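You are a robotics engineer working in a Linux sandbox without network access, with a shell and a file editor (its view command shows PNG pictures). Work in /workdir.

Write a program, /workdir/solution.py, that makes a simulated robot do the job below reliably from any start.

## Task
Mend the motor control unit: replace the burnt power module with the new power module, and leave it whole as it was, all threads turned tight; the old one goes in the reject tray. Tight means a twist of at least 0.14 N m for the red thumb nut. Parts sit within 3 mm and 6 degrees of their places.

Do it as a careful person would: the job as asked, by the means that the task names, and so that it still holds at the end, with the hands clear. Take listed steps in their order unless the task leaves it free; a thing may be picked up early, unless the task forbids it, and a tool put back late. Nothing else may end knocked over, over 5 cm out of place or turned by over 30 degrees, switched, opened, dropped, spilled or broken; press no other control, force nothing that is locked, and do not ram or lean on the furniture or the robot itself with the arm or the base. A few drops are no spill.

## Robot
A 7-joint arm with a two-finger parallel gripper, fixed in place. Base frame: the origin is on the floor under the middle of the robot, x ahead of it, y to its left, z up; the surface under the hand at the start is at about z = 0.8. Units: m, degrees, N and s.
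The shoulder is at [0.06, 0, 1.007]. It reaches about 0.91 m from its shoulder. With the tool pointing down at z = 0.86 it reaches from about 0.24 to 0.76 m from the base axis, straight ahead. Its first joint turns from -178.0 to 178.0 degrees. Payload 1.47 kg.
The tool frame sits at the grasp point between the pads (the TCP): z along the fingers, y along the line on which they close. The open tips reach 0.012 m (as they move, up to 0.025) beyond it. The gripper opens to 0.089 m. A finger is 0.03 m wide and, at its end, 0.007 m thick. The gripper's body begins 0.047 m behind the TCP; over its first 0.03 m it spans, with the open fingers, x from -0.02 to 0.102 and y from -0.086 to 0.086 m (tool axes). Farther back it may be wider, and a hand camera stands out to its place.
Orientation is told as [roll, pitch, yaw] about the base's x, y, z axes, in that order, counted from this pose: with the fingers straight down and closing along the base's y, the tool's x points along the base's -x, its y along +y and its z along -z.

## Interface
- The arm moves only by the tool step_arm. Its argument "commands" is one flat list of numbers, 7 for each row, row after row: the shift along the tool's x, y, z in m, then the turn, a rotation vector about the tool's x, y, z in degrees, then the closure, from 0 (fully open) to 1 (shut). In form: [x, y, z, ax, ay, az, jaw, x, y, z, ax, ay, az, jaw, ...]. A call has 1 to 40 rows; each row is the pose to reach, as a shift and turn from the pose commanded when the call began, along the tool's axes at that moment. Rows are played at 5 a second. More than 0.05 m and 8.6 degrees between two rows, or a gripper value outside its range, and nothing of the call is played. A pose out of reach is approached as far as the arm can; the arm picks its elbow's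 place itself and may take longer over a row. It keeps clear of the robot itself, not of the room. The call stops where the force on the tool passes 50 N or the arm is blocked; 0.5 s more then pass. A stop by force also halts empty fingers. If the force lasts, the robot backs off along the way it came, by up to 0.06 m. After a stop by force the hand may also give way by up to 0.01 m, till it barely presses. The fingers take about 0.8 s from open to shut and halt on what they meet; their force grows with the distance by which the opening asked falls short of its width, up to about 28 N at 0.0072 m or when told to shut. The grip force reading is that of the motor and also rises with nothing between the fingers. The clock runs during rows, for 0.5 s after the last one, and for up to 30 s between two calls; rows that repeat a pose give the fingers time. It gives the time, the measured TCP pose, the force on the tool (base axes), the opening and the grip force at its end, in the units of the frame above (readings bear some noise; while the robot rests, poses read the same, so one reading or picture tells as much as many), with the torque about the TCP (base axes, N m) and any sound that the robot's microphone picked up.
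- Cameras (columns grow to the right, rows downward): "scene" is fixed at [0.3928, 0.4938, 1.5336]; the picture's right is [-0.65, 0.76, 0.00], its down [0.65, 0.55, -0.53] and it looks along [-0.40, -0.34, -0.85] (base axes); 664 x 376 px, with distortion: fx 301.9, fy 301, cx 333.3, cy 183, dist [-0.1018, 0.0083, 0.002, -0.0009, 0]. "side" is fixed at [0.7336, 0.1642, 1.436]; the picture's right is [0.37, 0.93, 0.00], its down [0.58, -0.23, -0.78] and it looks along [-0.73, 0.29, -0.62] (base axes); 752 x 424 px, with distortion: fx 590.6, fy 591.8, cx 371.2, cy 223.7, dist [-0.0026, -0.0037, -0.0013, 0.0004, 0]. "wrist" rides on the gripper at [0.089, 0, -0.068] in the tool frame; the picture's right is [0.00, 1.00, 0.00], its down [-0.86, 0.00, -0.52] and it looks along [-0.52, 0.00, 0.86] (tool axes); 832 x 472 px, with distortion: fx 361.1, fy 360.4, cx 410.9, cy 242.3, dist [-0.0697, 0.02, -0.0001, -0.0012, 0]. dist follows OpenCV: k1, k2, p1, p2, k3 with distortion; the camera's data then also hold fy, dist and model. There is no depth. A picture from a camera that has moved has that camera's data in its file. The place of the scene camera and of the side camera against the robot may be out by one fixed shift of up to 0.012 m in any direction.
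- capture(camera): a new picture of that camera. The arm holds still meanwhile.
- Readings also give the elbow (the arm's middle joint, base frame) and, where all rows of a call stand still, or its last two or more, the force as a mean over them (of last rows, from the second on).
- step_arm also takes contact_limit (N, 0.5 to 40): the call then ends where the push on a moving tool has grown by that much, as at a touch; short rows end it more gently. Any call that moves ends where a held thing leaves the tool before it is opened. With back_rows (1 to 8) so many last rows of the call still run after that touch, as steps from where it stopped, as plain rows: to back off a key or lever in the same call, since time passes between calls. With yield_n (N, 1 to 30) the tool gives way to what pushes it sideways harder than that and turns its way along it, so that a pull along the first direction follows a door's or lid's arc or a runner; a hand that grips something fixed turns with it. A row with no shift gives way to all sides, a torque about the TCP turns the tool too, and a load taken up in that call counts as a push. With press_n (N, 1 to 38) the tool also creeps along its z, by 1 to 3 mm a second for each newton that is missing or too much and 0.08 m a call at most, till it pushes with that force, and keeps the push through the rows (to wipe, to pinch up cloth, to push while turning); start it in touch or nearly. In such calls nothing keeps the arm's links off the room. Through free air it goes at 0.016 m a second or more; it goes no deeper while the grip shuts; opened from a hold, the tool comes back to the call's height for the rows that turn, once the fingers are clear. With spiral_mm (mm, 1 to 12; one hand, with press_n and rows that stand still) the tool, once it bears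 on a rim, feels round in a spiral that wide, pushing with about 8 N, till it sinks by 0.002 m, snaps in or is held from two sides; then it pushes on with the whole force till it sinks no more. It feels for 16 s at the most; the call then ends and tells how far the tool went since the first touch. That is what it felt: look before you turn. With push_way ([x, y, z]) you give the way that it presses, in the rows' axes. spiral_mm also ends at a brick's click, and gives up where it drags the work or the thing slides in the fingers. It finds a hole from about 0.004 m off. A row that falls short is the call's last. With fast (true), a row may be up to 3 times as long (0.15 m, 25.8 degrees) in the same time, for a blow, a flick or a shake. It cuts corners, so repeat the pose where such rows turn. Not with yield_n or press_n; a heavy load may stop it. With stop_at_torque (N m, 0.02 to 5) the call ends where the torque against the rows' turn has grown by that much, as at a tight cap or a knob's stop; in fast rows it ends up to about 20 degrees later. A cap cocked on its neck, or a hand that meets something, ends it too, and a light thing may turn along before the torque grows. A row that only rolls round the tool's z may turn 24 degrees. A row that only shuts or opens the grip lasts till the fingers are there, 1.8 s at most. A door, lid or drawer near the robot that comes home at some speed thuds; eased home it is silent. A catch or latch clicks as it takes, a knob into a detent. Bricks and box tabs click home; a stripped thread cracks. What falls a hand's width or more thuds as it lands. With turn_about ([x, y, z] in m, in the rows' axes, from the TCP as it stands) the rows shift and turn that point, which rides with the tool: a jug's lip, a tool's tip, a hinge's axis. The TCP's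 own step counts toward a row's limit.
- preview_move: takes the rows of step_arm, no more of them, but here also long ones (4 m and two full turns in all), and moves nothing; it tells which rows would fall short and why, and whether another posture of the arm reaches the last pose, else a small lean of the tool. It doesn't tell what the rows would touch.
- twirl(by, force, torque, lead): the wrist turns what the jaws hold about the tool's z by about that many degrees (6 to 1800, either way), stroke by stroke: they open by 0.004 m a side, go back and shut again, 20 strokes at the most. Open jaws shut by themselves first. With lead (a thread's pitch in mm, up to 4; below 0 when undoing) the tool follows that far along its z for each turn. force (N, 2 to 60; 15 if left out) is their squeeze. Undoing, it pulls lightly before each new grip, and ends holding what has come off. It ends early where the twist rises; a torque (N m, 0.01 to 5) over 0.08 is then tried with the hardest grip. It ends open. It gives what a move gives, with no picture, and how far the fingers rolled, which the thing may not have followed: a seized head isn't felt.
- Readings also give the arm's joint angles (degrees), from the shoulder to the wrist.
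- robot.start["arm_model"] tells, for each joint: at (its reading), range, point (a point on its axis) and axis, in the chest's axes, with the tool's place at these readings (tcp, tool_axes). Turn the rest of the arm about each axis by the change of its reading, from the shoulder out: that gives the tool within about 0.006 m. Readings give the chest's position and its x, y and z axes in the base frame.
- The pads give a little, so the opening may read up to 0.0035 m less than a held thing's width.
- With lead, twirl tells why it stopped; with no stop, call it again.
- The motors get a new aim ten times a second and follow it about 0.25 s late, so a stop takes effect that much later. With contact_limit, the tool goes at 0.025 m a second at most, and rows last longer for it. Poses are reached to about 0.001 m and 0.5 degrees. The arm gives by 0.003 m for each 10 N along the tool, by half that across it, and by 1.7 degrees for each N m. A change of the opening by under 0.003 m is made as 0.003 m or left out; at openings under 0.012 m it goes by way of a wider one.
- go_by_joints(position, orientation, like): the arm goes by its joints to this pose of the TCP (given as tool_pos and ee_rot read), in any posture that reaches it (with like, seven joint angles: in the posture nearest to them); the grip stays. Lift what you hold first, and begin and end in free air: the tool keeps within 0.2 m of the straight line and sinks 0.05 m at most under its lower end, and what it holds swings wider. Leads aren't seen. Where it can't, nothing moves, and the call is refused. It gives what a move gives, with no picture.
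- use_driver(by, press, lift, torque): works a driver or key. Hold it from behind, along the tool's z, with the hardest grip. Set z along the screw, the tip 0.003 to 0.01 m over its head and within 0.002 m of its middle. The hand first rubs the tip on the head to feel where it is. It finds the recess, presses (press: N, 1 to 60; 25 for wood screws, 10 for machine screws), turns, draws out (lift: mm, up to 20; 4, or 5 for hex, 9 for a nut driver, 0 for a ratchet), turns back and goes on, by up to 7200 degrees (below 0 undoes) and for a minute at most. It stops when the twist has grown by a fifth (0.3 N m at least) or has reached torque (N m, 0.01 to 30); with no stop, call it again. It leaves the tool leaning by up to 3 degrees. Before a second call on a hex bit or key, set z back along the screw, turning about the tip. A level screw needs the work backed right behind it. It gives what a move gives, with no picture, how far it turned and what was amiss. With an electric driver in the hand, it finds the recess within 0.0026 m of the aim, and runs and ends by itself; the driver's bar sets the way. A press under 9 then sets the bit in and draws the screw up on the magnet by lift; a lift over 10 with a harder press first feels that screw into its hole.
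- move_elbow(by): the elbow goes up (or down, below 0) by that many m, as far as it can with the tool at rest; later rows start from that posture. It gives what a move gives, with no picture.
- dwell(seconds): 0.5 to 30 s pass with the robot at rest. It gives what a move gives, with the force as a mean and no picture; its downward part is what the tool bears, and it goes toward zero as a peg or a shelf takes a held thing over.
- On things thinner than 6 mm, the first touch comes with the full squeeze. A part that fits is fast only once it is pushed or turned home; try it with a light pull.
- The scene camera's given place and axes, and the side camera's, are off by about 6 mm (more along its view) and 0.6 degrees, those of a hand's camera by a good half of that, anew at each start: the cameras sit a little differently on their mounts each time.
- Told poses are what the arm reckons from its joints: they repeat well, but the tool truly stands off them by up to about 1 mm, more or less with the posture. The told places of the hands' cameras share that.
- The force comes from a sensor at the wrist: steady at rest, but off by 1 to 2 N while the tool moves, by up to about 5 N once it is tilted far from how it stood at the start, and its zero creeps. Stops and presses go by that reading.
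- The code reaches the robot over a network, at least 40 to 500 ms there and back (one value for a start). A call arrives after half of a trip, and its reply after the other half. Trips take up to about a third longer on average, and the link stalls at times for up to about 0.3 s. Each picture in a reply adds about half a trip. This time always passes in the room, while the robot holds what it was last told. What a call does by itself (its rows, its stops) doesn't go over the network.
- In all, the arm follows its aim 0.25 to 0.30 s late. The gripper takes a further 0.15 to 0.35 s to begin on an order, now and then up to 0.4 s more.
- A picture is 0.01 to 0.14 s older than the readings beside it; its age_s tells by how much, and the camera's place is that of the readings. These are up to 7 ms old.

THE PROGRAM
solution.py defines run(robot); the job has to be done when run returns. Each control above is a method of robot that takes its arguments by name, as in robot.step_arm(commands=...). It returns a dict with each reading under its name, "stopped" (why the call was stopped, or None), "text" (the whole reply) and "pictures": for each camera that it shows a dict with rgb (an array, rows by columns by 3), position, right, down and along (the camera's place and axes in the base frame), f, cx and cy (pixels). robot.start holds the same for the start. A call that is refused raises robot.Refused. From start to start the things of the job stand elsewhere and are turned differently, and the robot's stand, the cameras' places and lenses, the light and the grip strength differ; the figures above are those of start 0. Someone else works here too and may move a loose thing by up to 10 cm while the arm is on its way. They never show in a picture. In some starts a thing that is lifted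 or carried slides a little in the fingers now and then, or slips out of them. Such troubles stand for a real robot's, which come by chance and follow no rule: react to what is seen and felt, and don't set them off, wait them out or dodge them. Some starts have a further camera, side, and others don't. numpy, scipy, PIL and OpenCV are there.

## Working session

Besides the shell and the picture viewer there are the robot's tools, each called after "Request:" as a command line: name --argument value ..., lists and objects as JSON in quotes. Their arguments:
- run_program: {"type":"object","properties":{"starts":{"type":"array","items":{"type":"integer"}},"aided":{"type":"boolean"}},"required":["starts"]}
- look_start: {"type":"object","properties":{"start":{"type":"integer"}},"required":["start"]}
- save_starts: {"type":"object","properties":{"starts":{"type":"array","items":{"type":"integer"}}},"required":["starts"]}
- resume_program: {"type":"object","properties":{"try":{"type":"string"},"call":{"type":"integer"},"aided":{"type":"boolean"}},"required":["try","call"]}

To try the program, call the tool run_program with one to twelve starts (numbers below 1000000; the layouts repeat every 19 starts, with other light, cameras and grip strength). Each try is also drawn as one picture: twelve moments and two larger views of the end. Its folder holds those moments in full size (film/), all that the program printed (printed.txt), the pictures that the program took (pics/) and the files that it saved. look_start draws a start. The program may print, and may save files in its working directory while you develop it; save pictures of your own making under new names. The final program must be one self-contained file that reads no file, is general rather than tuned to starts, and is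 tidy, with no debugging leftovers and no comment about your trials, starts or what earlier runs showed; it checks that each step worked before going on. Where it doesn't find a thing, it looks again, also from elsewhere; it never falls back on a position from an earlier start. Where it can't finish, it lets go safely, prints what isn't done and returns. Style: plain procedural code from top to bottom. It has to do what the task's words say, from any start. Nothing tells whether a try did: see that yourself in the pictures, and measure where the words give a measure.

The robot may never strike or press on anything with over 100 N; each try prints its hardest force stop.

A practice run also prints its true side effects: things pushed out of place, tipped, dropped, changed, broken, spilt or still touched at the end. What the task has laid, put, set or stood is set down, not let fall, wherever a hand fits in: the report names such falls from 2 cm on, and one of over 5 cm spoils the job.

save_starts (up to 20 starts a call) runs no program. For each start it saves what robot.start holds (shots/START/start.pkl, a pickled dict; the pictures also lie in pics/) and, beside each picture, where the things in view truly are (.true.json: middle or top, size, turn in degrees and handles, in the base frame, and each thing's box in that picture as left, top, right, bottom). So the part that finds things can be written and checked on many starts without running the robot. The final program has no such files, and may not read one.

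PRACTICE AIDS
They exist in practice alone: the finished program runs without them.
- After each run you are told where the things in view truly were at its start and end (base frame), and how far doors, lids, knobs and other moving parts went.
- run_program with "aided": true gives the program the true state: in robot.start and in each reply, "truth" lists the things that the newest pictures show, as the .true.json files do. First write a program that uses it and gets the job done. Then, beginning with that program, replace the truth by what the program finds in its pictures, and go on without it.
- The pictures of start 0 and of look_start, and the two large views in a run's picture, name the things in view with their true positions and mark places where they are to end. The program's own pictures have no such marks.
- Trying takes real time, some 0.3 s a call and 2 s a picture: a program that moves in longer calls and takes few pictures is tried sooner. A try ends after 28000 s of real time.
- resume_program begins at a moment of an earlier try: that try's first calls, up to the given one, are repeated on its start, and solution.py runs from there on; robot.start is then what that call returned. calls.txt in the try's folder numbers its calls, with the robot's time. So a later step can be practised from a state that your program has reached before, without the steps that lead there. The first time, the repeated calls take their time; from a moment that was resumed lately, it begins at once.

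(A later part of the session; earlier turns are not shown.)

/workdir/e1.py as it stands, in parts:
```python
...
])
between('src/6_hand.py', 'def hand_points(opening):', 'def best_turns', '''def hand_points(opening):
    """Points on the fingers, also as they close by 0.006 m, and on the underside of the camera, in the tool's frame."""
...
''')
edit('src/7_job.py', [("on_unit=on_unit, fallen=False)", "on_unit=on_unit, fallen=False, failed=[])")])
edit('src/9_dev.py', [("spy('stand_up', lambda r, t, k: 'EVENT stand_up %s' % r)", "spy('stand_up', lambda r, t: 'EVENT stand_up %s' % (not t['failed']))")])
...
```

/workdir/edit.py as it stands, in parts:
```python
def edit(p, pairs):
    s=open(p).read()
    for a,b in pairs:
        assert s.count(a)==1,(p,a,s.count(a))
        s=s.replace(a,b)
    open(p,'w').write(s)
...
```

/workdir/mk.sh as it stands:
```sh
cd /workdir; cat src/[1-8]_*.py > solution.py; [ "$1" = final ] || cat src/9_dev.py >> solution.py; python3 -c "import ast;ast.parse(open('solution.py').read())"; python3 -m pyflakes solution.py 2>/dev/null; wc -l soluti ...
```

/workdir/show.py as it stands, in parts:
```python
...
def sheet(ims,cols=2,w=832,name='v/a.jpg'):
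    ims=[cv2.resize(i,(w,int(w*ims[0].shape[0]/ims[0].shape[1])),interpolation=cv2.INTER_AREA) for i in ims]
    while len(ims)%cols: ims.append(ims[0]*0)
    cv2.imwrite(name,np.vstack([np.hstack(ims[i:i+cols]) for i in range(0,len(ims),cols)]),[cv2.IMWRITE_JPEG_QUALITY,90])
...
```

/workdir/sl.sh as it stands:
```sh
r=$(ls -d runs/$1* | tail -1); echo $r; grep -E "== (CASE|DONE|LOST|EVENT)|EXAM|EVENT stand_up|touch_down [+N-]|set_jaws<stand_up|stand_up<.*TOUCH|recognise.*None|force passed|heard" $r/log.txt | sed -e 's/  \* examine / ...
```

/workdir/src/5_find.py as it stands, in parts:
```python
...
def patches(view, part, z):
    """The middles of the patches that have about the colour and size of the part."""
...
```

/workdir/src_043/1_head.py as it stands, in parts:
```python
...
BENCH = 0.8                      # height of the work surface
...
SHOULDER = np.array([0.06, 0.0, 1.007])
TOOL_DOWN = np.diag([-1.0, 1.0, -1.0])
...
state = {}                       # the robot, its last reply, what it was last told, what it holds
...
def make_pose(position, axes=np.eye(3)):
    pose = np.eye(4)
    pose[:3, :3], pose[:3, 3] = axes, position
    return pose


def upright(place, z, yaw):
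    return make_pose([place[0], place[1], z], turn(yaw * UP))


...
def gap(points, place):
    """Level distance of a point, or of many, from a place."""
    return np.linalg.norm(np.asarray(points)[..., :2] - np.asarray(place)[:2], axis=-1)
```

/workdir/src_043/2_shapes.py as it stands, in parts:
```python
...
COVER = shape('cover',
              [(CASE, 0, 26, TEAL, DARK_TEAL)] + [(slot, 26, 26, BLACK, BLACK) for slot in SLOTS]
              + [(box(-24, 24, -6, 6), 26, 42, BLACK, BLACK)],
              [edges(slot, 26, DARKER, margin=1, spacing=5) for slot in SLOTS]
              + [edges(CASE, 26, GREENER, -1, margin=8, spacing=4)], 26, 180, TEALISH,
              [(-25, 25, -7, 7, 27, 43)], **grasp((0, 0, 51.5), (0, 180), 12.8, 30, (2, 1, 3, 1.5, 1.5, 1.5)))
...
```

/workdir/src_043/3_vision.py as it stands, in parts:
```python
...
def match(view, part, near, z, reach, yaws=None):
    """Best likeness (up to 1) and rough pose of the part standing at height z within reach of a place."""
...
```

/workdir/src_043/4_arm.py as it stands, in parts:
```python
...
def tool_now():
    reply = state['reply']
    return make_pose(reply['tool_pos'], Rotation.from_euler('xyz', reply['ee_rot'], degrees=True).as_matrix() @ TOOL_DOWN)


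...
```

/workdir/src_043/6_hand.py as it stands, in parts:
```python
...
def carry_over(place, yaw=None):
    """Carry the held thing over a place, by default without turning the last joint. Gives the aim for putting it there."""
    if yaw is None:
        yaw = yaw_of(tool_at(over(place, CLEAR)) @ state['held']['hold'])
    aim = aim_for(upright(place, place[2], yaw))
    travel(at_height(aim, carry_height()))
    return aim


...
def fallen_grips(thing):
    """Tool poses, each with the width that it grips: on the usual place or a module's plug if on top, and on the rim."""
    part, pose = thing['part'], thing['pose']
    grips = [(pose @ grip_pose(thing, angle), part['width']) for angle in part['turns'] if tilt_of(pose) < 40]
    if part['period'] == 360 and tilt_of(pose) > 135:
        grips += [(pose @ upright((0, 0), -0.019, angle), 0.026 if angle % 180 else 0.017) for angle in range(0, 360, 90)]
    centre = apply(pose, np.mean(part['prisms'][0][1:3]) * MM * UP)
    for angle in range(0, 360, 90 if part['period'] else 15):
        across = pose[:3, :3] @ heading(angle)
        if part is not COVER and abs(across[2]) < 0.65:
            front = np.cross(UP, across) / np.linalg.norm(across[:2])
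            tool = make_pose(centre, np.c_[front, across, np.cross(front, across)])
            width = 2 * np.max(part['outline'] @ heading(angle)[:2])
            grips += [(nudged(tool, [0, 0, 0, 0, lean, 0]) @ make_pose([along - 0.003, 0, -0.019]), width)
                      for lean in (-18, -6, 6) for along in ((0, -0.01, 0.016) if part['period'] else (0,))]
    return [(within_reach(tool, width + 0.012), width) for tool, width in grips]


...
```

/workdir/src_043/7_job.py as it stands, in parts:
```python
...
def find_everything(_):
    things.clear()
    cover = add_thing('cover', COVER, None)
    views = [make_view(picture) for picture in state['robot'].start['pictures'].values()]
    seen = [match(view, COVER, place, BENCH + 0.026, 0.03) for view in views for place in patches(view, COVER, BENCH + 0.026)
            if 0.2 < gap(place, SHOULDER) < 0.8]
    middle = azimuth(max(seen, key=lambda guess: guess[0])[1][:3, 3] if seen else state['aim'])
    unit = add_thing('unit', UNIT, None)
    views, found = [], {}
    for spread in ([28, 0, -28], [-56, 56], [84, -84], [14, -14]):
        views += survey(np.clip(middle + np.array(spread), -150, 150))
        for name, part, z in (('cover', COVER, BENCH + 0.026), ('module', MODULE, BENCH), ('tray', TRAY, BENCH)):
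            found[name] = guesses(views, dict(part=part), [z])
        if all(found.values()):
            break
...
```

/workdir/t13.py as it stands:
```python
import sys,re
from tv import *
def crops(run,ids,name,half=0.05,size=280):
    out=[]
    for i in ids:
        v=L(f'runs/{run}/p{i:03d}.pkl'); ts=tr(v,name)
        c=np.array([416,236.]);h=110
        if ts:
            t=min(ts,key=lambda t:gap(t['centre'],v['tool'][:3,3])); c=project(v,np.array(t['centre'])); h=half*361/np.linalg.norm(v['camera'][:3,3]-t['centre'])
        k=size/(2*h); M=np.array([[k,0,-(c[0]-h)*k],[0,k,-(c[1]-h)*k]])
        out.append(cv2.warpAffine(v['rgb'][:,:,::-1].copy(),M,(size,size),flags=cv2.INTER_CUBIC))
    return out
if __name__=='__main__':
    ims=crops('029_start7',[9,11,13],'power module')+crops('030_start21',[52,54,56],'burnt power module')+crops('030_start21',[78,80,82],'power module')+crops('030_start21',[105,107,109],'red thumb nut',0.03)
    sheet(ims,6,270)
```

Request:
run_program --starts '[109,110,111,112,113,114,115,116]'

```text
start 109: the program ran to its end; ended at 601 s after 355 calls; force stops 0; side effects: none; picture: runs/044_start109/film.png
truly, at the start (base frame, m): motor control unit middle [0.315, 0.318, 0.83], turned 11.0 degrees; control unit cover middle [0.315, 0.318, 0.847], turned 11.0 degrees; power module middle [0.456, 0.355, 0.812], turned 95.0 degrees; red thumb nut middle [0.261, 0.307, 0.858], turned 11.0 degrees; red thumb nut middle [0.369, 0.328, 0.858], turned 11.0 degrees; reject tray top [0.346, 0.531, 0.802], turned -21.0 degrees
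truly, at the end (base frame, m): motor control unit middle [0.314, 0.317, 0.83], turned 12.0 degrees; control unit cover middle [0.314, 0.317, 0.847], turned 12.0 degrees; power module middle [0.306, 0.315, 0.828], turned 12.0 degrees; red thumb nut middle [0.26, 0.306, 0.858], turned 7.0 degrees; red thumb nut middle [0.368, 0.328, 0.858], turned 129.0 degrees; burnt power module middle [0.347, 0.531, 0.814], turned 20.0 degrees; reject tray top [0.346, 0.531, 0.802], turned -21.0 degrees; reject tray middle [0.346, 0.531, 0.808], turned -21.0 degrees; tested parts tray middle [0.21, 0.555, 0.808], turned 0.0 degrees; flux pen middle [0.271, 0.625, 0.806], turned -90.0 degrees; iron cord middle [0.522, 0.65, 0.808]; soldering iron middle [0.44, 0.723, 0.838], turned 0.0 degrees; parts scale tare button middle [0.077, 0.563, 0.819], slid to -0.0 (shut 0.0, open 0.002)
truly, parts that move: parts scale tare button slides from 0 (shut) to 2 (open) mm: -0 at the start, -0 to -0 on the way, -0 at the end; solder reel turns from 0 (shut) to 360 (open) degrees: -0 at the start, -0 to -0 on the way, -0 at the end
The unit is mended and closed.

start 110: the program ran to its end; ended at 592 s after 349 calls; force stops 0; side effects: none; picture: runs/044_start110/film.png
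truly, at the start (base frame, m): motor control unit middle [0.207, 0.335, 0.83], turned 52.0 degrees; control unit cover middle [0.207, 0.335, 0.847], turned 52.0 degrees; power module middle [0.381, 0.316, 0.812], turned 54.0 degrees; red thumb nut middle [0.173, 0.291, 0.858], turned 52.0 degrees; red thumb nut middle [0.24, 0.378, 0.858], turned 52.0 degrees; reject tray top [0.274, 0.486, 0.802], turned 16.0 degrees; reject tray middle [0.274, 0.486, 0.808], turned 16.0 degrees; iron cord middle [0.422, 0.65, 0.808]; soldering iron middle [0.34, 0.723, 0.838], turned 0.0 degrees
truly, at the end (base frame, m): motor control unit middle [0.205, 0.334, 0.83], turned 52.0 degrees; control unit cover middle [0.204, 0.334, 0.847], turned 53.0 degrees; power module middle [0.2, 0.327, 0.828], turned 52.0 degrees; red thumb nut middle [0.171, 0.29, 0.858], turned 38.0 degrees; red thumb nut middle [0.239, 0.377, 0.858], turned 170.0 degrees; burnt power module middle [0.274, 0.485, 0.814], turned 51.0 degrees; reject tray top [0.274, 0.486, 0.802], turned 16.0 degrees; reject tray middle [0.274, 0.486, 0.808], turned 16.0 degrees; tested parts tray middle [0.11, 0.555, 0.808], turned 0.0 degrees; flux pen middle [0.171, 0.625, 0.806], turned -90.0 degrees; parts scale tare button middle [-0.023, 0.563, 0.819], slid to -0.0 (shut 0.0, open 0.002); soldering iron middle [0.34, 0.723, 0.838], turned 0.0 degrees; iron cord middle [0.422, 0.65, 0.808]; iron stand middle [0.34, 0.733, 0.824], turned 0.0 degrees; parts scale middle [-0.065, 0.625, 0.809], turned 0.0 degrees
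truly, parts that move: parts scale tare button slides from 0 (shut) to 2 (open) mm: -0 at the start, -0 to -0 on the way, -0 at the end; solder reel turns from 0 (shut) to 360 (open) degrees: -0 at the start, -0 to -0 on the way, -0 at the end
The unit is mended and closed.

start 111: the program ran to its end; ended at 623 s after 351 calls; force stops 0; side effects: none; picture: runs/044_start111/film.png
truly, at the start (base frame, m): motor control unit middle [0.348, 0.414, 0.83], turned -16.0 degrees; control unit cover middle [0.348, 0.414, 0.847], turned -16.0 degrees; power module middle [0.5, 0.31, 0.812], turned -157.0 degrees; red thumb nut middle [0.295, 0.43, 0.858], turned -16.0 degrees; red thumb nut middle [0.401, 0.398, 0.858], turned -16.0 degrees; reject tray top [0.367, 0.534, 0.802], turned -1.0 degrees; tested parts tray middle [0.21, 0.555, 0.808], turned 0.0 degrees; parts scale tare button middle [0.077, 0.563, 0.819], slid to -0.0 (shut 0.0, open 0.002); reject tray middle [0.367, 0.534, 0.808], turned -1.0 degrees; flux pen middle [0.271, 0.625, 0.806], turned -90.0 degrees
truly, at the end (base frame, m): motor control unit middle [0.347, 0.411, 0.83], turned -16.0 degrees; control unit cover middle [0.347, 0.41, 0.847], turned -16.0 degrees; power module middle [0.339, 0.413, 0.828], turned -16.0 degrees; red thumb nut middle [0.294, 0.426, 0.858], turned 59.0 degrees; red thumb nut middle [0.4, 0.395, 0.858], turned 111.0 degrees; burnt power module middle [0.367, 0.534, 0.814], turned -13.0 degrees; reject tray top [0.367, 0.535, 0.802], turned -1.0 degrees; reject tray middle [0.367, 0.535, 0.808], turned -1.0 degrees; tested parts tray middle [0.21, 0.555, 0.808], turned 0.0 degrees; flux pen middle [0.271, 0.625, 0.806],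 turned -90.0 degrees; parts scale tare button middle [0.077, 0.563, 0.819], slid to -0.0 (shut 0.0, open 0.002); soldering tile middle [0.27, 0.71, 0.803], turned 0.0 degrees; load switch board middle [0.27, 0.714, 0.808], turned 0.0 degrees; soldering iron middle [0.44, 0.723, 0.838], turned 0.0 degrees; iron cord middle [0.522, 0.65, 0.808]; parts scale middle [0.035, 0.625, 0.809], turned 0.0 degrees
truly, parts that move: parts scale tare button slides from 0 (shut) to 2 (open) mm: -0 at the start, -0 to -0 on the way, -0 at the end; solder reel turns from 0 (shut) to 360 (open) degrees: -0 at the start, -0 to -0 on the way, -0 at the end
The unit is mended and closed.

start 112: the program ran to its end; ended at 645 s after 358 calls; force stops 0; side effects: none; picture: runs/044_start112/film.png
truly, at the start (base frame, m): motor control unit middle [0.363, 0.471, 0.83], turned 78.0 degrees; control unit cover middle [0.363, 0.471, 0.847], turned 78.0 degrees; power module middle [0.642, 0.404, 0.812], turned 116.0 degrees; red thumb nut middle [0.351, 0.418, 0.858], turned 78.0 degrees; red thumb nut middle [0.374, 0.525, 0.858], turned 78.0 degrees; reject tray top [0.454, 0.622, 0.802], turned -8.0 degrees; parts scale tare button middle [0.177, 0.663, 0.819], slid to -0.0 (shut 0.0, open 0.002); parts scale middle [0.135, 0.725, 0.809], turned 0.0 degrees
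truly, at the end (base frame, m): motor control unit middle [0.363, 0.472, 0.83], turned 78.0 degrees; control unit cover middle [0.363, 0.473, 0.847], turned 78.0 degrees; power module middle [0.361, 0.465, 0.828], turned 78.0 degrees; red thumb nut middle [0.351, 0.419, 0.858], turned 55.0 degrees; red thumb nut middle [0.374, 0.526, 0.858], turned 30.0 degrees; burnt power module middle [0.449, 0.615, 0.814], turned 81.0 degrees; reject tray top [0.454, 0.622, 0.802], turned -8.0 degrees; reject tray middle [0.454, 0.622, 0.808], turned -8.0 degrees; tested parts tray middle [0.31, 0.655, 0.808], turned 0.0 degrees; flux pen middle [0.371, 0.725, 0.806], turned -90.0 degrees; parts scale tare button middle [0.177, 0.663, 0.819], slid to -0.0 (shut 0.0, open 0.002); soldering tile middle [0.37, 0.81, 0.803], turned 0.0 degrees; load switch board middle [0.37, 0.814, 0.808], turned 0.0 degrees; soldering iron middle [0.54, 0.823, 0.838], turned 0.0 degrees; parts scale middle [0.135, 0.725, 0.809], turned 0.0 degrees; iron cord middle [0.622, 0.75, 0.808]
truly, parts that move: parts scale tare button slides from 0 (shut) to 2 (open) mm: -0 at the start, -0 to -0 on the way, -0 at the end; solder reel turns from 0 (shut) to 360 (open) degrees: -0 at the start, -0 to -0 on the way, -0 at the end
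The unit is mended and closed.

start 113: the program ran to its end; ended at 665 s after 359 calls; force stops 0; side effects: none; picture: runs/044_start113/film.png
truly, at the start (base frame, m): motor control unit middle [0.262, 0.434, 0.83], turned -19.0 degrees; control unit cover middle [0.262, 0.434, 0.847], turned -19.0 degrees; power module middle [0.481, 0.364, 0.812], turned -114.0 degrees; red thumb nut middle [0.21, 0.452, 0.858], turned -19.0 degrees; red thumb nut middle [0.314, 0.416, 0.858], turned -19.0 degrees; reject tray top [0.303, 0.614, 0.802], turned 9.0 degrees; parts scale tare button middle [0.027, 0.663, 0.819], slid to -0.0 (shut 0.0, open 0.002); tested parts tray middle [0.16, 0.655, 0.808], turned 0.0 degrees; reject tray middle [0.303, 0.614, 0.808], turned 9.0 degrees; parts scale middle [-0.015, 0.725, 0.809], turned 0.0 degrees; flux pen middle [0.221, 0.725, 0.806], turned -90.0 degrees
truly, at the end (base frame, m): motor control unit middle [0.26, 0.432, 0.83], turned -18.0 degrees; control unit cover middle [0.259, 0.433, 0.847], turned -18.0 degrees; power module middle [0.252, 0.435, 0.828], turned -18.0 degrees; red thumb nut middle [0.208, 0.45, 0.858], turned -30.0 degrees; red thumb nut middle [0.312, 0.415, 0.858], turned -11.0 degrees; burnt power module middle [0.301, 0.614, 0.814], turned -17.0 degrees; reject tray top [0.303, 0.615, 0.802], turned 9.0 degrees; reject tray middle [0.303, 0.615, 0.808], turned 9.0 degrees; tested parts tray middle [0.16, 0.655, 0.808], turned 0.0 degrees; parts scale tare button middle [0.027, 0.663, 0.819], slid to -0.0 (shut 0.0, open 0.002); flux pen middle [0.221, 0.725, 0.806], turned -90.0 degrees; parts scale middle [-0.015, 0.725, 0.809], turned 0.0 degrees; soldering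 tile middle [0.22, 0.81, 0.803], turned 0.0 degrees; load switch board middle [0.22, 0.814, 0.808], turned 0.0 degrees; soldering iron middle [0.39, 0.823, 0.838], turned 0.0 degrees
truly, parts that move: parts scale tare button slides from 0 (shut) to 2 (open) mm: -0 at the start, -0 to -0 on the way, -0 at the end; solder reel turns from 0 (shut) to 360 (open) degrees: -0 at the start, -0 to -0 on the way, -0 at the end
The unit is mended and closed.

start 114: the program ran to its end; ended at 673 s after 388 calls; force stops 0; side effects: none; picture: runs/044_start114/film.png
truly, at the start (base frame, m): motor control unit middle [0.17, 0.436, 0.83], turned 48.0 degrees; control unit cover middle [0.17, 0.436, 0.847], turned 48.0 degrees; power module middle [0.305, 0.366, 0.812], turned -101.0 degrees; red thumb nut middle [0.134, 0.395, 0.858], turned 48.0 degrees; red thumb nut middle [0.207, 0.477, 0.858], turned 48.0 degrees; reject tray top [0.247, 0.603, 0.802], turned -19.0 degrees; reject tray middle [0.247, 0.603, 0.808], turned -19.0 degrees
truly, at the end (base frame, m): motor control unit middle [0.171, 0.437, 0.83], turned 48.0 degrees; control unit cover middle [0.171, 0.437, 0.847], turned 48.0 degrees; power module middle [0.165, 0.431, 0.828], turned 48.0 degrees; red thumb nut middle [0.134, 0.396, 0.858], turned 145.0 degrees; red thumb nut middle [0.207, 0.478, 0.858], turned 15.0 degrees; burnt power module middle [0.247, 0.604, 0.814], turned 44.0 degrees; reject tray top [0.247, 0.603, 0.802], turned -19.0 degrees; reject tray middle [0.247, 0.603, 0.808], turned -19.0 degrees; tested parts tray middle [0.11, 0.655, 0.808], turned 0.0 degrees; flux pen middle [0.171, 0.725, 0.806], turned -90.0 degrees; parts scale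 tare button middle [-0.023, 0.663, 0.819], slid to -0.0 (shut 0.0, open 0.002); soldering iron middle [0.34, 0.823, 0.838], turned 0.0 degrees; soldering tile middle [0.17, 0.81, 0.803], turned 0.0 degrees; load switch board middle [0.17, 0.814, 0.808], turned 0.0 degrees; iron cord middle [0.422, 0.75, 0.808]; parts scale middle [-0.065, 0.725, 0.809], turned 0.0 degrees
truly, parts that move: parts scale tare button slides from 0 (shut) to 2 (open) mm: -0 at the start, -0 to -0 on the way, -0 at the end; solder reel turns from 0 (shut) to 360 (open) degrees: -0 at the start, -0 to -0 on the way, -0 at the end
The unit is mended and closed.

start 115: the program ran to its end; ended at 679 s after 353 calls; force stops 0; side effects: none; picture: runs/044_start115/film.png
truly, at the start (base frame, m): motor control unit middle [0.335, 0.527, 0.83], turned 20.0 degrees; control unit cover middle [0.335, 0.527, 0.847], turned 20.0 degrees; power module middle [0.425, 0.405, 0.812], turned -111.0 degrees; red thumb nut middle [0.283, 0.507, 0.858], turned 20.0 degrees; red thumb nut middle [0.386, 0.546, 0.858], turned 20.0 degrees; reject tray top [0.526, 0.51, 0.802], turned -4.0 degrees; reject tray middle [0.526, 0.51, 0.808], turned -4.0 degrees; tested parts tray middle [0.21, 0.705, 0.808], turned 0.0 degrees
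truly, at the end (base frame, m): motor control unit middle [0.335, 0.527, 0.83], turned 20.0 degrees; control unit cover middle [0.335, 0.527, 0.847], turned 20.0 degrees; power module middle [0.327, 0.524, 0.828], turned 21.0 degrees; red thumb nut middle [0.283, 0.508, 0.858], turned 137.0 degrees; red thumb nut middle [0.386, 0.546, 0.858], turned 9.0 degrees; burnt power module middle [0.525, 0.51, 0.814], turned 5.0 degrees; reject tray top [0.526, 0.511, 0.802], turned -4.0 degrees; reject tray middle [0.526, 0.511, 0.808], turned -4.0 degrees; tested parts tray middle [0.21, 0.705, 0.808], turned 0.0 degrees; flux pen middle [0.271, 0.775, 0.806], turned -90.0 degrees; iron cord middle [0.522, 0.8, 0.808]; soldering iron middle [0.44, 0.873, 0.838], turned 0.0 degrees; soldering tile middle [0.27, 0.86, 0.803], turned 0.0 degrees; load switch board middle [0.27, 0.864, 0.808], turned 0.0 degrees; iron stand middle [0.44, 0.883, 0.824], turned 0.0 degrees; parts scale tare button middle [0.077, 0.713, 0.819], slid to -0.0 (shut 0.0, open 0.002)
truly, parts that move: parts scale tare button slides from 0 (shut) to 2 (open) mm: -0 at the start, -0 to -0 on the way, -0 at the end; solder reel turns from 0 (shut) to 360 (open) degrees: -0 at the start, -0 to -0 on the way, -0 at the end; reflow start key slides from 0 (shut) to 2 (open) mm: -0 at the start, -0 to -0 on the way, -0 at the end
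The unit is mended and closed.

start 116: the program ran to its end; ended at 675 s after 356 calls; force stops 0; side effects: none; picture: runs/044_start116/film.png
truly, at the start (base frame, m): motor control unit middle [0.285, 0.362, 0.83], turned 11.0 degrees; control unit cover middle [0.285, 0.362, 0.847], turned 11.0 degrees; power module middle [0.446, 0.449, 0.812], turned 136.0 degrees; red thumb nut middle [0.231, 0.352, 0.858], turned 11.0 degrees; red thumb nut middle [0.339, 0.373, 0.858], turned 11.0 degrees; reject tray top [0.325, 0.516, 0.802], turned 17.0 degrees
truly, at the end (base frame, m): motor control unit middle [0.285, 0.363, 0.83], turned 11.0 degrees; control unit cover middle [0.285, 0.364, 0.847], turned 10.0 degrees; power module middle [0.277, 0.362, 0.828], turned 11.0 degrees; red thumb nut middle [0.231, 0.353, 0.858], turned 121.0 degrees; red thumb nut middle [0.339, 0.373, 0.858], turned -4.0 degrees; burnt power module middle [0.325, 0.515, 0.814], turned 14.0 degrees; reject tray top [0.325, 0.516, 0.802], turned 17.0 degrees; reject tray middle [0.325, 0.516, 0.808], turned 17.0 degrees; tested parts tray middle [0.16, 0.555, 0.808], turned 0.0 degrees; flux pen middle [0.221, 0.625, 0.806], turned -90.0 degrees; iron cord middle [0.472, 0.65, 0.808]; soldering iron middle [0.39, 0.723, 0.838], turned 0.0 degrees; parts scale tare button middle [0.027, 0.563, 0.819], slid to -0.0 (shut 0.0, open 0.002); soldering tile middle [0.22, 0.71, 0.803], turned 0.0 degrees; load switch board middle [0.22, 0.714, 0.808], turned 0.0 degrees; iron stand middle [0.39, 0.733, 0.824], turned 0.0 degrees
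truly, parts that move: parts scale tare button slides from 0 (shut) to 2 (open) mm: -0 at the start, -0 to -0 on the way, -0 at the end; solder reel turns from 0 (shut) to 360 (open) degrees: -0 at the start, -0 to -0 on the way, -0 at the end
The unit is mended and closed.
```

```bash
cd /workdir; python3 ev.py 044
```

```text
044_start109 Tz858.7 | Tz858.0 || tw .2 .19 .14 .07 .19 z851.8 / .12 .17 .12 .14 .19 .26 z852.4 || Flat 7@267
044_start110 Tz858.7 | Tz858.0 || tw .24 .22 .22 .24 .3 z851.8 / .19 .23 .19 .3 .32 z852.2 || Flat 5@92
044_start111 Tz858.0 | Tz858.0 || tw .19 .15 .23 .27 .26 z851.6 / .13 .21 .23 .22 .19 z852.2 || Flat 15@204
044_start112 Tz858.7 | Tz858.7 || tw .16 .22 .24 .23 .21 z851.6 / .14 .21 .22 .28 .29 z852.2 || Flat 7@179
044_start113 Tz858.7 | Tz858.7 || tw .18 .26 .3 .33 .21 z852.0 / .22 .26 .25 .18 .15 z852.1 || Flat 6@319
044_start114 Tz858.0 | Tz858.7 | 203:slide3.0 | 209:again plug_in_new_module || tw .15 .26 .22 .33 .24 z851.6 / -.02 .17 .22 .12 .15 .25 .28 z852.2 || Flat 5@285
044_start115 Tz858.0 | Tz858.7 || tw .2 .27 .21 .29 .25 z851.9 / .18 .19 .17 .19 .24 z852.2 || Flat 4@87
044_start116 Tz858.0 | Tz858.6 || tw .06 .13 .19 .17 .21 .25 z851.8 / .06 .26 .25 .19 .12 z851.8 || Flat 5@257
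```

```bash
cd /workdir && sed -n '/^\[199\]/,/^\[210\]/p' runs/044_start111/log.txt | grep -v PIC | cut -c1-175; bash mk.sh final; awk 'length > 120 {print FILENAME": "FNR": "length}' solution.py; python3 - <<'E'
import re,collections
s=open('/workdir/solution.py').read()
names=re.findall(r'^def (\w+)',s,re.M)+[n for l in re.findall(r'^([A-Z_, ]+) =',s,re.M) for n in l.split(', ')]
print([n for n in names if len(re.findall(r'\b'+n+r'\b',s))<2])
E
```

```text
[199] travel<plug_in_new_module 340.3 (341.3 420.9 915.0) r 0.1 0.0 -106.7 F -1.0 -0.3 -0.3 Tz 0.0 w 0.0218 j7 -10.4
  * slide 0.0 (-6.3 -0.0 35.9) [1.0, 1.0, 0.0] (340.3 414.8 878.7) y-16.7 t0.1
  * recognise unit sc0.75 [0.96] (347.5 412.8 800.0) y-16.6 t0.0
[201] settle<plug_in_new_module 342.2 (341.1 421.3 864.3) r 0.2 0.0 -106.7 F -0.6 0.0 -0.2 Tz -0.01 w 0.0218 j7 -7.4
[202] touch_down<plug_in_new_module 344.0 (341.0 420.9 857.3) r 0.2 0.0 -106.7 F -0.7 -0.4 0.5 Tz 0.0 w 0.0218 j7 -7.0 stopped in row 6: TOUCH
[203] touch_down<plug_in_new_module 345.0 (341.0 420.8 857.1) r 0.2 0.0 -106.7 F -0.6 -0.2 -0.4 Tz 0.0 w 0.0218 j7 -7.0 stopped in row 2: TOUCH
  * touch_down +3.7
[204] press<plug_in_new_module 362.4 (341.6 417.7 854.4) r -0.9 2.1 -106.5 F -3.0 14.2 5.1 Tz 0.05 w 0.0218 j7 -9.9 the tool went since the first touch: [0.0005, -0.0033, 0.00
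[205] press<plug_in_new_module 365.5 (341.1 420.2 851.1) r 0.9 -1.8 -106.9 F -0.7 2.5 37.5 Tz 0.01 w 0.0218 j7 -5.3 heard: snap
[206] press<ease_off 368.1 (340.4 418.4 851.0) r 0.8 -1.8 -106.8 F 0.4 0.7 1.3 Tz 0.0 w 0.0218 j7 -5.7
[207] set_jaws<let_go 369.3 (339.9 418.1 850.6) r 1.0 -1.7 -106.8 F -0.4 0.1 -0.1 Tz -0.01 w 0.0359 j7 -5.5
[208] let_go<release 370.6 (339.3 417.9 870.7) r 1.0 -1.7 -106.9 F -0.7 -0.3 0.3 Tz 0.0 w 0.0359 j7 -6.7
== STEP put_on_cover at call 208
[209] rise<travel 371.4 (340.0 418.7 904.4) r 1.1 -1.6 -106.9 F -0.5 -0.2 -0.1 Tz -0.01 w 0.0359 j7 -8.6
[210] travel<view_from_above 373.0 (346.8 412.6 910.8) r 0.3 0.0 -108.0 F -0.3 -0.1 0.4 Tz -0.01 w 0.0888 j7 -10.6
1635 solution.py
solution.py: 550: 122
solution.py: 1111: 123
solution.py: 1173: 121
solution.py: 1177: 122
solution.py: 1280: 125
[]
```

```bash
cd /workdir && python3 - <<'E'
from edit import *
edit('src/4_arm.py', [('''    reply = state['reply']
    return make_pose(reply['tool_pos'], Rotation.from_euler('xyz', reply['ee_rot'], degrees=True).as_matrix() @ TOOL_DOWN)
''','''    axes = Rotation.from_euler('xyz', state['reply']['ee_rot'], degrees=True).as_matrix() @ TOOL_DOWN
    return make_pose(state['reply']['tool_pos'], axes)
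''')])
edit('src/6_hand.py', [
('"""Carry the held thing over a place, by default without turning the last joint. Gives the aim for putting it there."""','"""Carry the held thing over a place, by default not turning the last joint. Gives the aim to put it there."""'),
('"""Tool poses, each with the width that it grips: on the usual place or a module\'s plug if on top, and on the rim."""','"""Tool poses, each with the width that it grips: as usual or by a module\'s plug if on top, and across the rim."""'),
('''        grips += [(pose @ upright((0, 0), -0.019, angle), 0.026 if angle % 180 else 0.017) for angle in range(0, 360, 90)]
''','''        grips += [(pose @ upright((0, 0), -0.019, angle), 0.026 if angle % 180 else 0.017)
                  for angle in range(0, 360, 90)]
''')])
edit('src/7_job.py', [('''    seen = [match(view, COVER, place, BENCH + 0.026, 0.03) for view in views for place in patches(view, COVER, BENCH + 0.026)
            if 0.2 < gap(place, SHOULDER) < 0.8]
''','''    seen = [match(view, COVER, place, place[2], 0.03) for view in views
            for place in patches(view, COVER, BENCH + 0.026) if 0.2 < gap(place, SHOULDER) < 0.8]
''')])
E
cat > x/s2.py <<'E'
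SEED, LEAN = 9, 12
PLAN = [('burnt module', 'tray', [0, 0]), ('burnt module', 'tray', [25, 22]), ('burnt module', 'unit', [15, 10]), ('burnt module', None, None),
        ('burnt module', 'unit', [-8, 0]), ('burnt module', 'tray', [-45, 0])]
E
cat x/stress_body.py >> x/s2.py; bash res.sh 026_start30 183 x/s2.py
```

```text
(no output)
```

Request:
resume_program --try "026_start30" --call 183 --aided true

```text
start 30: the program ran to its end; ended at 2384 s after 516 calls; force stops 0; side effects: cb burnt was dropped, not set down; picture: runs/045_start30/film.png
truly, at the start (base frame, m): motor control unit middle [0.25, 0.547, 0.83], turned 17.0 degrees; control unit cover middle [0.25, 0.547, 0.847], turned 17.0 degrees; power module middle [0.298, 0.411, 0.812], turned 174.0 degrees; red thumb nut middle [0.198, 0.531, 0.858], turned 17.0 degrees; red thumb nut middle [0.303, 0.563, 0.858], turned 17.0 degrees; reject tray top [0.368, 0.705, 0.802], turned -6.0 degrees; tested parts tray middle [0.21, 0.705, 0.808], turned 0.0 degrees
truly, at the end (base frame, m): motor control unit middle [0.25, 0.546, 0.83], turned 17.0 degrees; control unit cover middle [0.05, 0.548, 0.821], turned 36.0 degrees; power module middle [0.298, 0.411, 0.812], turned 174.0 degrees; red thumb nut middle [0.152, 0.431, 0.806], turned 19.0 degrees; red thumb nut middle [0.4, 0.519, 0.806], turned 12.0 degrees; burnt power module middle [0.334, 0.612, 0.815], turned -87.0 degrees; reject tray top [0.402, 0.732, 0.802], turned -3.0 degrees; reject tray middle [0.402, 0.732, 0.808], turned -3.0 degrees; tested parts tray middle [0.21, 0.705, 0.808], turned 0.0 degrees; flux pen middle [0.271, 0.775, 0.806], turned -90.0 degrees; soldering iron middle [0.439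, 0.873, 0.838], turned 3.0 degrees; soldering tile middle [0.27, 0.86, 0.803], turned 0.0 degrees; load switch board middle [0.27, 0.864, 0.808], turned 0.0 degrees; parts scale tare button middle [0.077, 0.713, 0.819], slid to -0.0 (shut 0.0, open 0.002); iron cord middle [0.528, 0.801, 0.808]; iron stand middle [0.44, 0.883, 0.824], turned 0.0 degrees
truly, parts that move: parts scale tare button slides from 0 (shut) to 2 (open) mm: -0 at the start, -0 to -0 on the way, -0 at the end; solder reel turns from 0 (shut) to 360 (open) degrees: -0 at the start, -0 to -0 on the way, -0 at the end
```

```bash
cd /workdir; bash sl.sh 045 | cut -c1-110 | grep -v "EXAM burnt module sc0.[0-3]\|touch_down [+-][012]\." | head -70
```

```text
runs/045_start30
EXAM burnt module sc0.84 (377.0 710.6 801.6) y24.8 t1.4 ERR(-1.0 -0.7 -0.2) y-0 tt0
EXAM burnt module sc0.83 (391.1 713.0 801.6) y25.9 t1.1 ERR(-0.8 -0.3 -0.2) y-0 tt0
EXAM burnt module sc0.83 (398.4 716.4 801.6) y33.6 t0.6 ERR(-0.6 -0.5 -0.2) y1 tt0
EXAM burnt module sc0.84 (409.4 723.6 801.6) y34.1 t1.4 ERR(-0.9 -0.5 -0.2) y0 tt0
EXAM burnt module sc0.83 (418.3 730.0 802.0) y36.0 t1.0 ERR(-0.8 -0.2 0.2) y0 tt0
EXAM burnt module sc0.83 (414.4 726.9 801.2) y35.4 t1.7 ERR(0.1 -0.3 -0.6) y-1 tt0
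EXAM burnt module sc0.75 (423.6 733.6 820.8) y38.1 t176.2 ERR(-0.7 -0.7 -5.4) y0 tt0
[148] set_jaws<stand_up 911.5 (420.2 728.6 835.3) w 0.0377 j7 -136.6
  * stand_up EVENT stand_up True
EXAM burnt module sc0.69 (450.2 482.2 819.0) y150.7 t116.7 ERR(-0.5 -0.5 -1.5) y1 tt118
[168] set_jaws<stand_up 977.1 (459.4 477.2 834.3) w 0.0421 j7 69.8
  * stand_up EVENT stand_up True
EXAM burnt module sc0.70 (458.3 474.2 809.5) y135.2 t52.0 ERR(-0.4 -0.8 0.0) y0 tt51
[188] set_jaws<stand_up 1050.5 (451.8 480.7 834.3) w 0.0421 j7 -59.8
  * stand_up EVENT stand_up True
EXAM burnt module sc0.70 (454.5 475.7 799.6) y136.6 t2.3 ERR(-1.0 -0.2 -0.2) y-0 tt0
== CASE burnt module tray (369.2 703.0 800.0) next call 220
EXAM burnt module sc0.43 (371.5 726.0 829.9) y-115.5 t111.2 ERR(-2.9 -5.1 8.4) y-12 tt118
EXAM burnt module sc0.75 (367.2 732.0 822.5) y-103.0 t118.5 ERR(-1.0 0.4 -0.4) y1 tt118
[243] set_jaws<stand_up 1263.8 (365.3 730.7 839.6) w 0.0424 j7 -2.4
  * stand_up EVENT stand_up True
EXAM burnt module sc0.62 (425.4 501.2 824.0) y141.0 t180.0 ERR(0.4 0.2 -0.2) y-180 tt180
[275] set_jaws<stand_up 1397.8 (422.7 502.8 834.5) w 0.0421 j7 -62.0
  * stand_up EVENT stand_up True
EXAM burnt module sc0.67 (457.1 475.0 819.3) y-42.5 t118.4 ERR(-0.0 0.1 -1.5) y-2 tt118
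[295] set_jaws<stand_up 1465.6 (449.0 481.8 834.8) w 0.0421 j7 -63.5
  * stand_up EVENT stand_up True
EXAM burnt module sc0.70 (458.4 474.9 809.4) y136.6 t51.6 ERR(-0.6 -0.5 0.0) y-0 tt51
[315] set_jaws<stand_up 1534.7 (451.0 481.2 833.4) w 0.0421 j7 -61.2
  * stand_up EVENT stand_up True
EXAM burnt module sc0.71 (453.3 478.2 799.6) y139.3 t1.0 ERR(-0.6 -1.0 -0.2) y0 tt0
== DONE burnt module True 0.0017181195207571422
== CASE burnt module tray (342.1 683.6 800.0) next call 347
EXAM burnt module sc0.63 (334.6 600.9 820.1) y-85.3 t118.3 ERR(0.4 -0.3 -0.7) y2 tt118
[369] stand_up<take_hold 1733.4 (332.5 607.7 848.6) w 0.0549 j7 -13.6 stopped in row 9: TOUCH
  * stand_up EVENT stand_up False
EXAM burnt module sc0.61 (334.5 600.0 819.4) y-82.5 t118.8 ERR(0.7 -1.3 -1.5) y4 tt118
[380] stand_up<take_hold 1784.2 (332.3 607.6 849.7) w 0.0536 j7 -12.6 stopped in row 8: TOUCH
  * stand_up EVENT stand_up False
EXAM burnt module sc0.62 (334.9 600.4 822.2) y-85.1 t120.6 ERR(0.4 -1.1 1.0) y2 tt118
[391] stand_up<take_hold 1833.5 (333.3 606.6 848.1) w 0.0549 j7 -15.5 stopped in row 8: TOUCH
  * stand_up EVENT stand_up False
EXAM burnt module sc0.62 (335.0 600.5 819.8) y-85.3 t118.3 ERR(0.8 -0.7 -1.0) y2 tt118
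[402] stand_up<take_hold 1882.3 (333.0 606.9 848.5) w 0.0549 j7 -13.8 stopped in row 9: TOUCH
  * stand_up EVENT stand_up False
EXAM burnt module sc0.63 (334.0 600.6 818.9) y-87.7 t117.0 ERR(-0.1 -0.5 -1.6) y-1 tt118
[413] stand_up<take_hold 1932.8 (332.9 607.2 848.1) w 0.0536 j7 -14.1 stopped in row 8: TOUCH
  * stand_up EVENT stand_up False
EXAM burnt module sc0.64 (334.2 600.8 821.4) y-84.8 t118.3 ERR(-0.0 -0.4 0.6) y2 tt118
[424] stand_up<take_hold 1982.3 (333.1 608.4 848.6) w 0.0536 j7 -14.8 stopped in row 8: TOUCH
  * stand_up EVENT stand_up False
EXAM burnt module sc0.62 (334.2 601.0 820.8) y-82.7 t119.0 ERR(-0.1 -0.3 -0.2) y4 tt118
[435] stand_up<take_hold 2032.7 (331.8 608.4 848.9) w 0.0536 j7 -15.6 stopped in row 8: TOUCH
  * stand_up EVENT stand_up False
EXAM burnt module sc0.63 (334.3 600.2 820.2) y-82.8 t119.5 ERR(0.2 -1.2 -0.8) y4 tt118
[446] stand_up<take_hold 2081.4 (332.0 607.6 849.2) w 0.0536 j7 -15.7 stopped in row 8: TOUCH
  * stand_up EVENT stand_up False
EXAM burnt module sc0.63 (334.4 600.3 819.5) y-84.8 t118.3 ERR(0.2 -0.9 -1.3) y2 tt118
[457] stand_up<take_hold 2130.4 (333.2 607.4 848.8) w 0.0536 j7 -16.4 stopped in row 8: TOUCH
  * stand_up EVENT stand_up False
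EXAM burnt module sc0.63 (334.5 600.6 822.2) y-87.5 t120.0 ERR(0.4 -0.8 1.0) y-0 tt118
[468] stand_up<take_hold 2180.8 (333.1 607.0 848.2) w 0.0549 j7 -15.7 stopped in row 9: TOUCH
  * stand_up EVENT stand_up False
EXAM burnt module sc0.62 (334.6 600.7 819.7) y-89.3 t117.4 ERR(0.4 -0.4 -0.9) y-2 tt118
[479] stand_up<take_hold 2230.0 (333.9 606.7 848.0) w 0.0536 j7 -16.5 stopped in row 8: TOUCH
  * stand_up EVENT stand_up False
EXAM burnt module sc0.63 (334.7 600.9 822.2) y-84.8 t118.3 ERR(0.5 -0.3 1.4) y2 tt118
[490] stand_up<take_hold 2278.8 (332.1 606.5 848.7) w 0.0549 j7 -16.3 stopped in row 9: TOUCH
  * stand_up EVENT stand_up False
```

```bash
cd /workdir && sed -n '1,/^\[16\]/p' runs/045_start30/log.txt | grep -v PIC | cut -c1-140 | tail -11; sed -n '/^\[367\]/,/^\[370\]/p' runs/045_start30/log.txt | cut -c1-140; cat > t19.py <<'E'
from t13 import *
ims=crops('045_start30',[362,364,366],'burnt power module',0.08,400)
sheet(ims,3,400)
E
python3 t19.py
```

```text
[5] travel<take_hold 322.7 (364.1 706.5 887.3) r 10.0 13.8 -77.1 F 0.1 0.0 0.2 Tz 0.0 w 0.0364 j7 -26.0
  * recognise burnt module sc0.91 [1.0] (364.8 706.4 802.0) y12.1 t0.0 ERR(-0.2 0.4 0.2) y0 tt0
[7] settle<take_hold 324.1 (365.3 706.0 872.2) r 10.0 13.7 -76.6 F 0.1 0.4 0.0 Tz 0.0 w 0.0364 j7 -26.3
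[8] take_hold<run 325.7 (364.9 706.3 851.6) r 10.0 13.7 -76.6 F 0.2 -0.5 -0.2 Tz 0.01 w 0.0364 j7 -25.9
[9] set_jaws<take_hold 327.1 (364.8 706.4 851.7) r 10.0 13.7 -76.6 F 0.5 -0.4 -0.3 Tz 0.02 w 0.0 g 21.0 j7 -25.9
[10] set_jaws<take_hold 328.6 (364.8 706.4 851.7) r 10.0 13.7 -76.6 F 0.3 -0.3 -0.2 Tz 0.0 w 0.0359 g 0.1 j7 -25.9
  * best_places [(0.0, '(364.8 706.4 817.0)')]
[11] rise<travel 330.4 (365.6 705.8 905.8) r 10.0 13.7 -76.6 F -0.1 -0.2 0.3 Tz -0.01 w 0.0359 j7 -27.4
[12] travel<views_round 333.2 (365.3 706.1 930.4) r 17.9 -6.1 -4.4 F 0.2 0.1 0.1 Tz 0.0 w 0.0889 j7 -98.5
[14] travel<views_round 337.2 (365.3 705.7 930.6) r 0.1 18.9 -113.4 F 0.1 -0.4 0.1 Tz 0.01 w 0.0889 j7 6.4
[16] travel<views_round 341.1 (364.6 706.7 930.3) r -18.1 -6.3 137.6 F -0.2 -0.1 0.0 Tz -0.01 w 0.0889 j7 110.2
[367] travel<stand_up 1728.8 (330.9 608.6 918.6) r 2.5 -4.2 -88.6 F -0.4 0.2 0.0 Tz 0.0 w 0.0543 j7 -16.0
[368] stand_up<take_hold 1731.1 (331.4 609.3 875.0) r 2.5 -4.2 -88.6 F 0.0 -0.4 0.3 Tz -0.01 w 0.0543 j7 -14.0
[369] stand_up<take_hold 1733.4 (332.5 607.7 848.6) r 2.4 -4.1 -88.5 F -0.4 -0.2 1.7 Tz -0.01 w 0.0549 j7 -13.6 stopped in row 9: TOUCH
[370] stand_up<take_hold 1735.1 (330.4 609.2 875.7) r 2.5 -4.1 -88.5 F 0.0 0.1 -0.1 Tz -0.01 w 0.0549 j7 -14.0
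```

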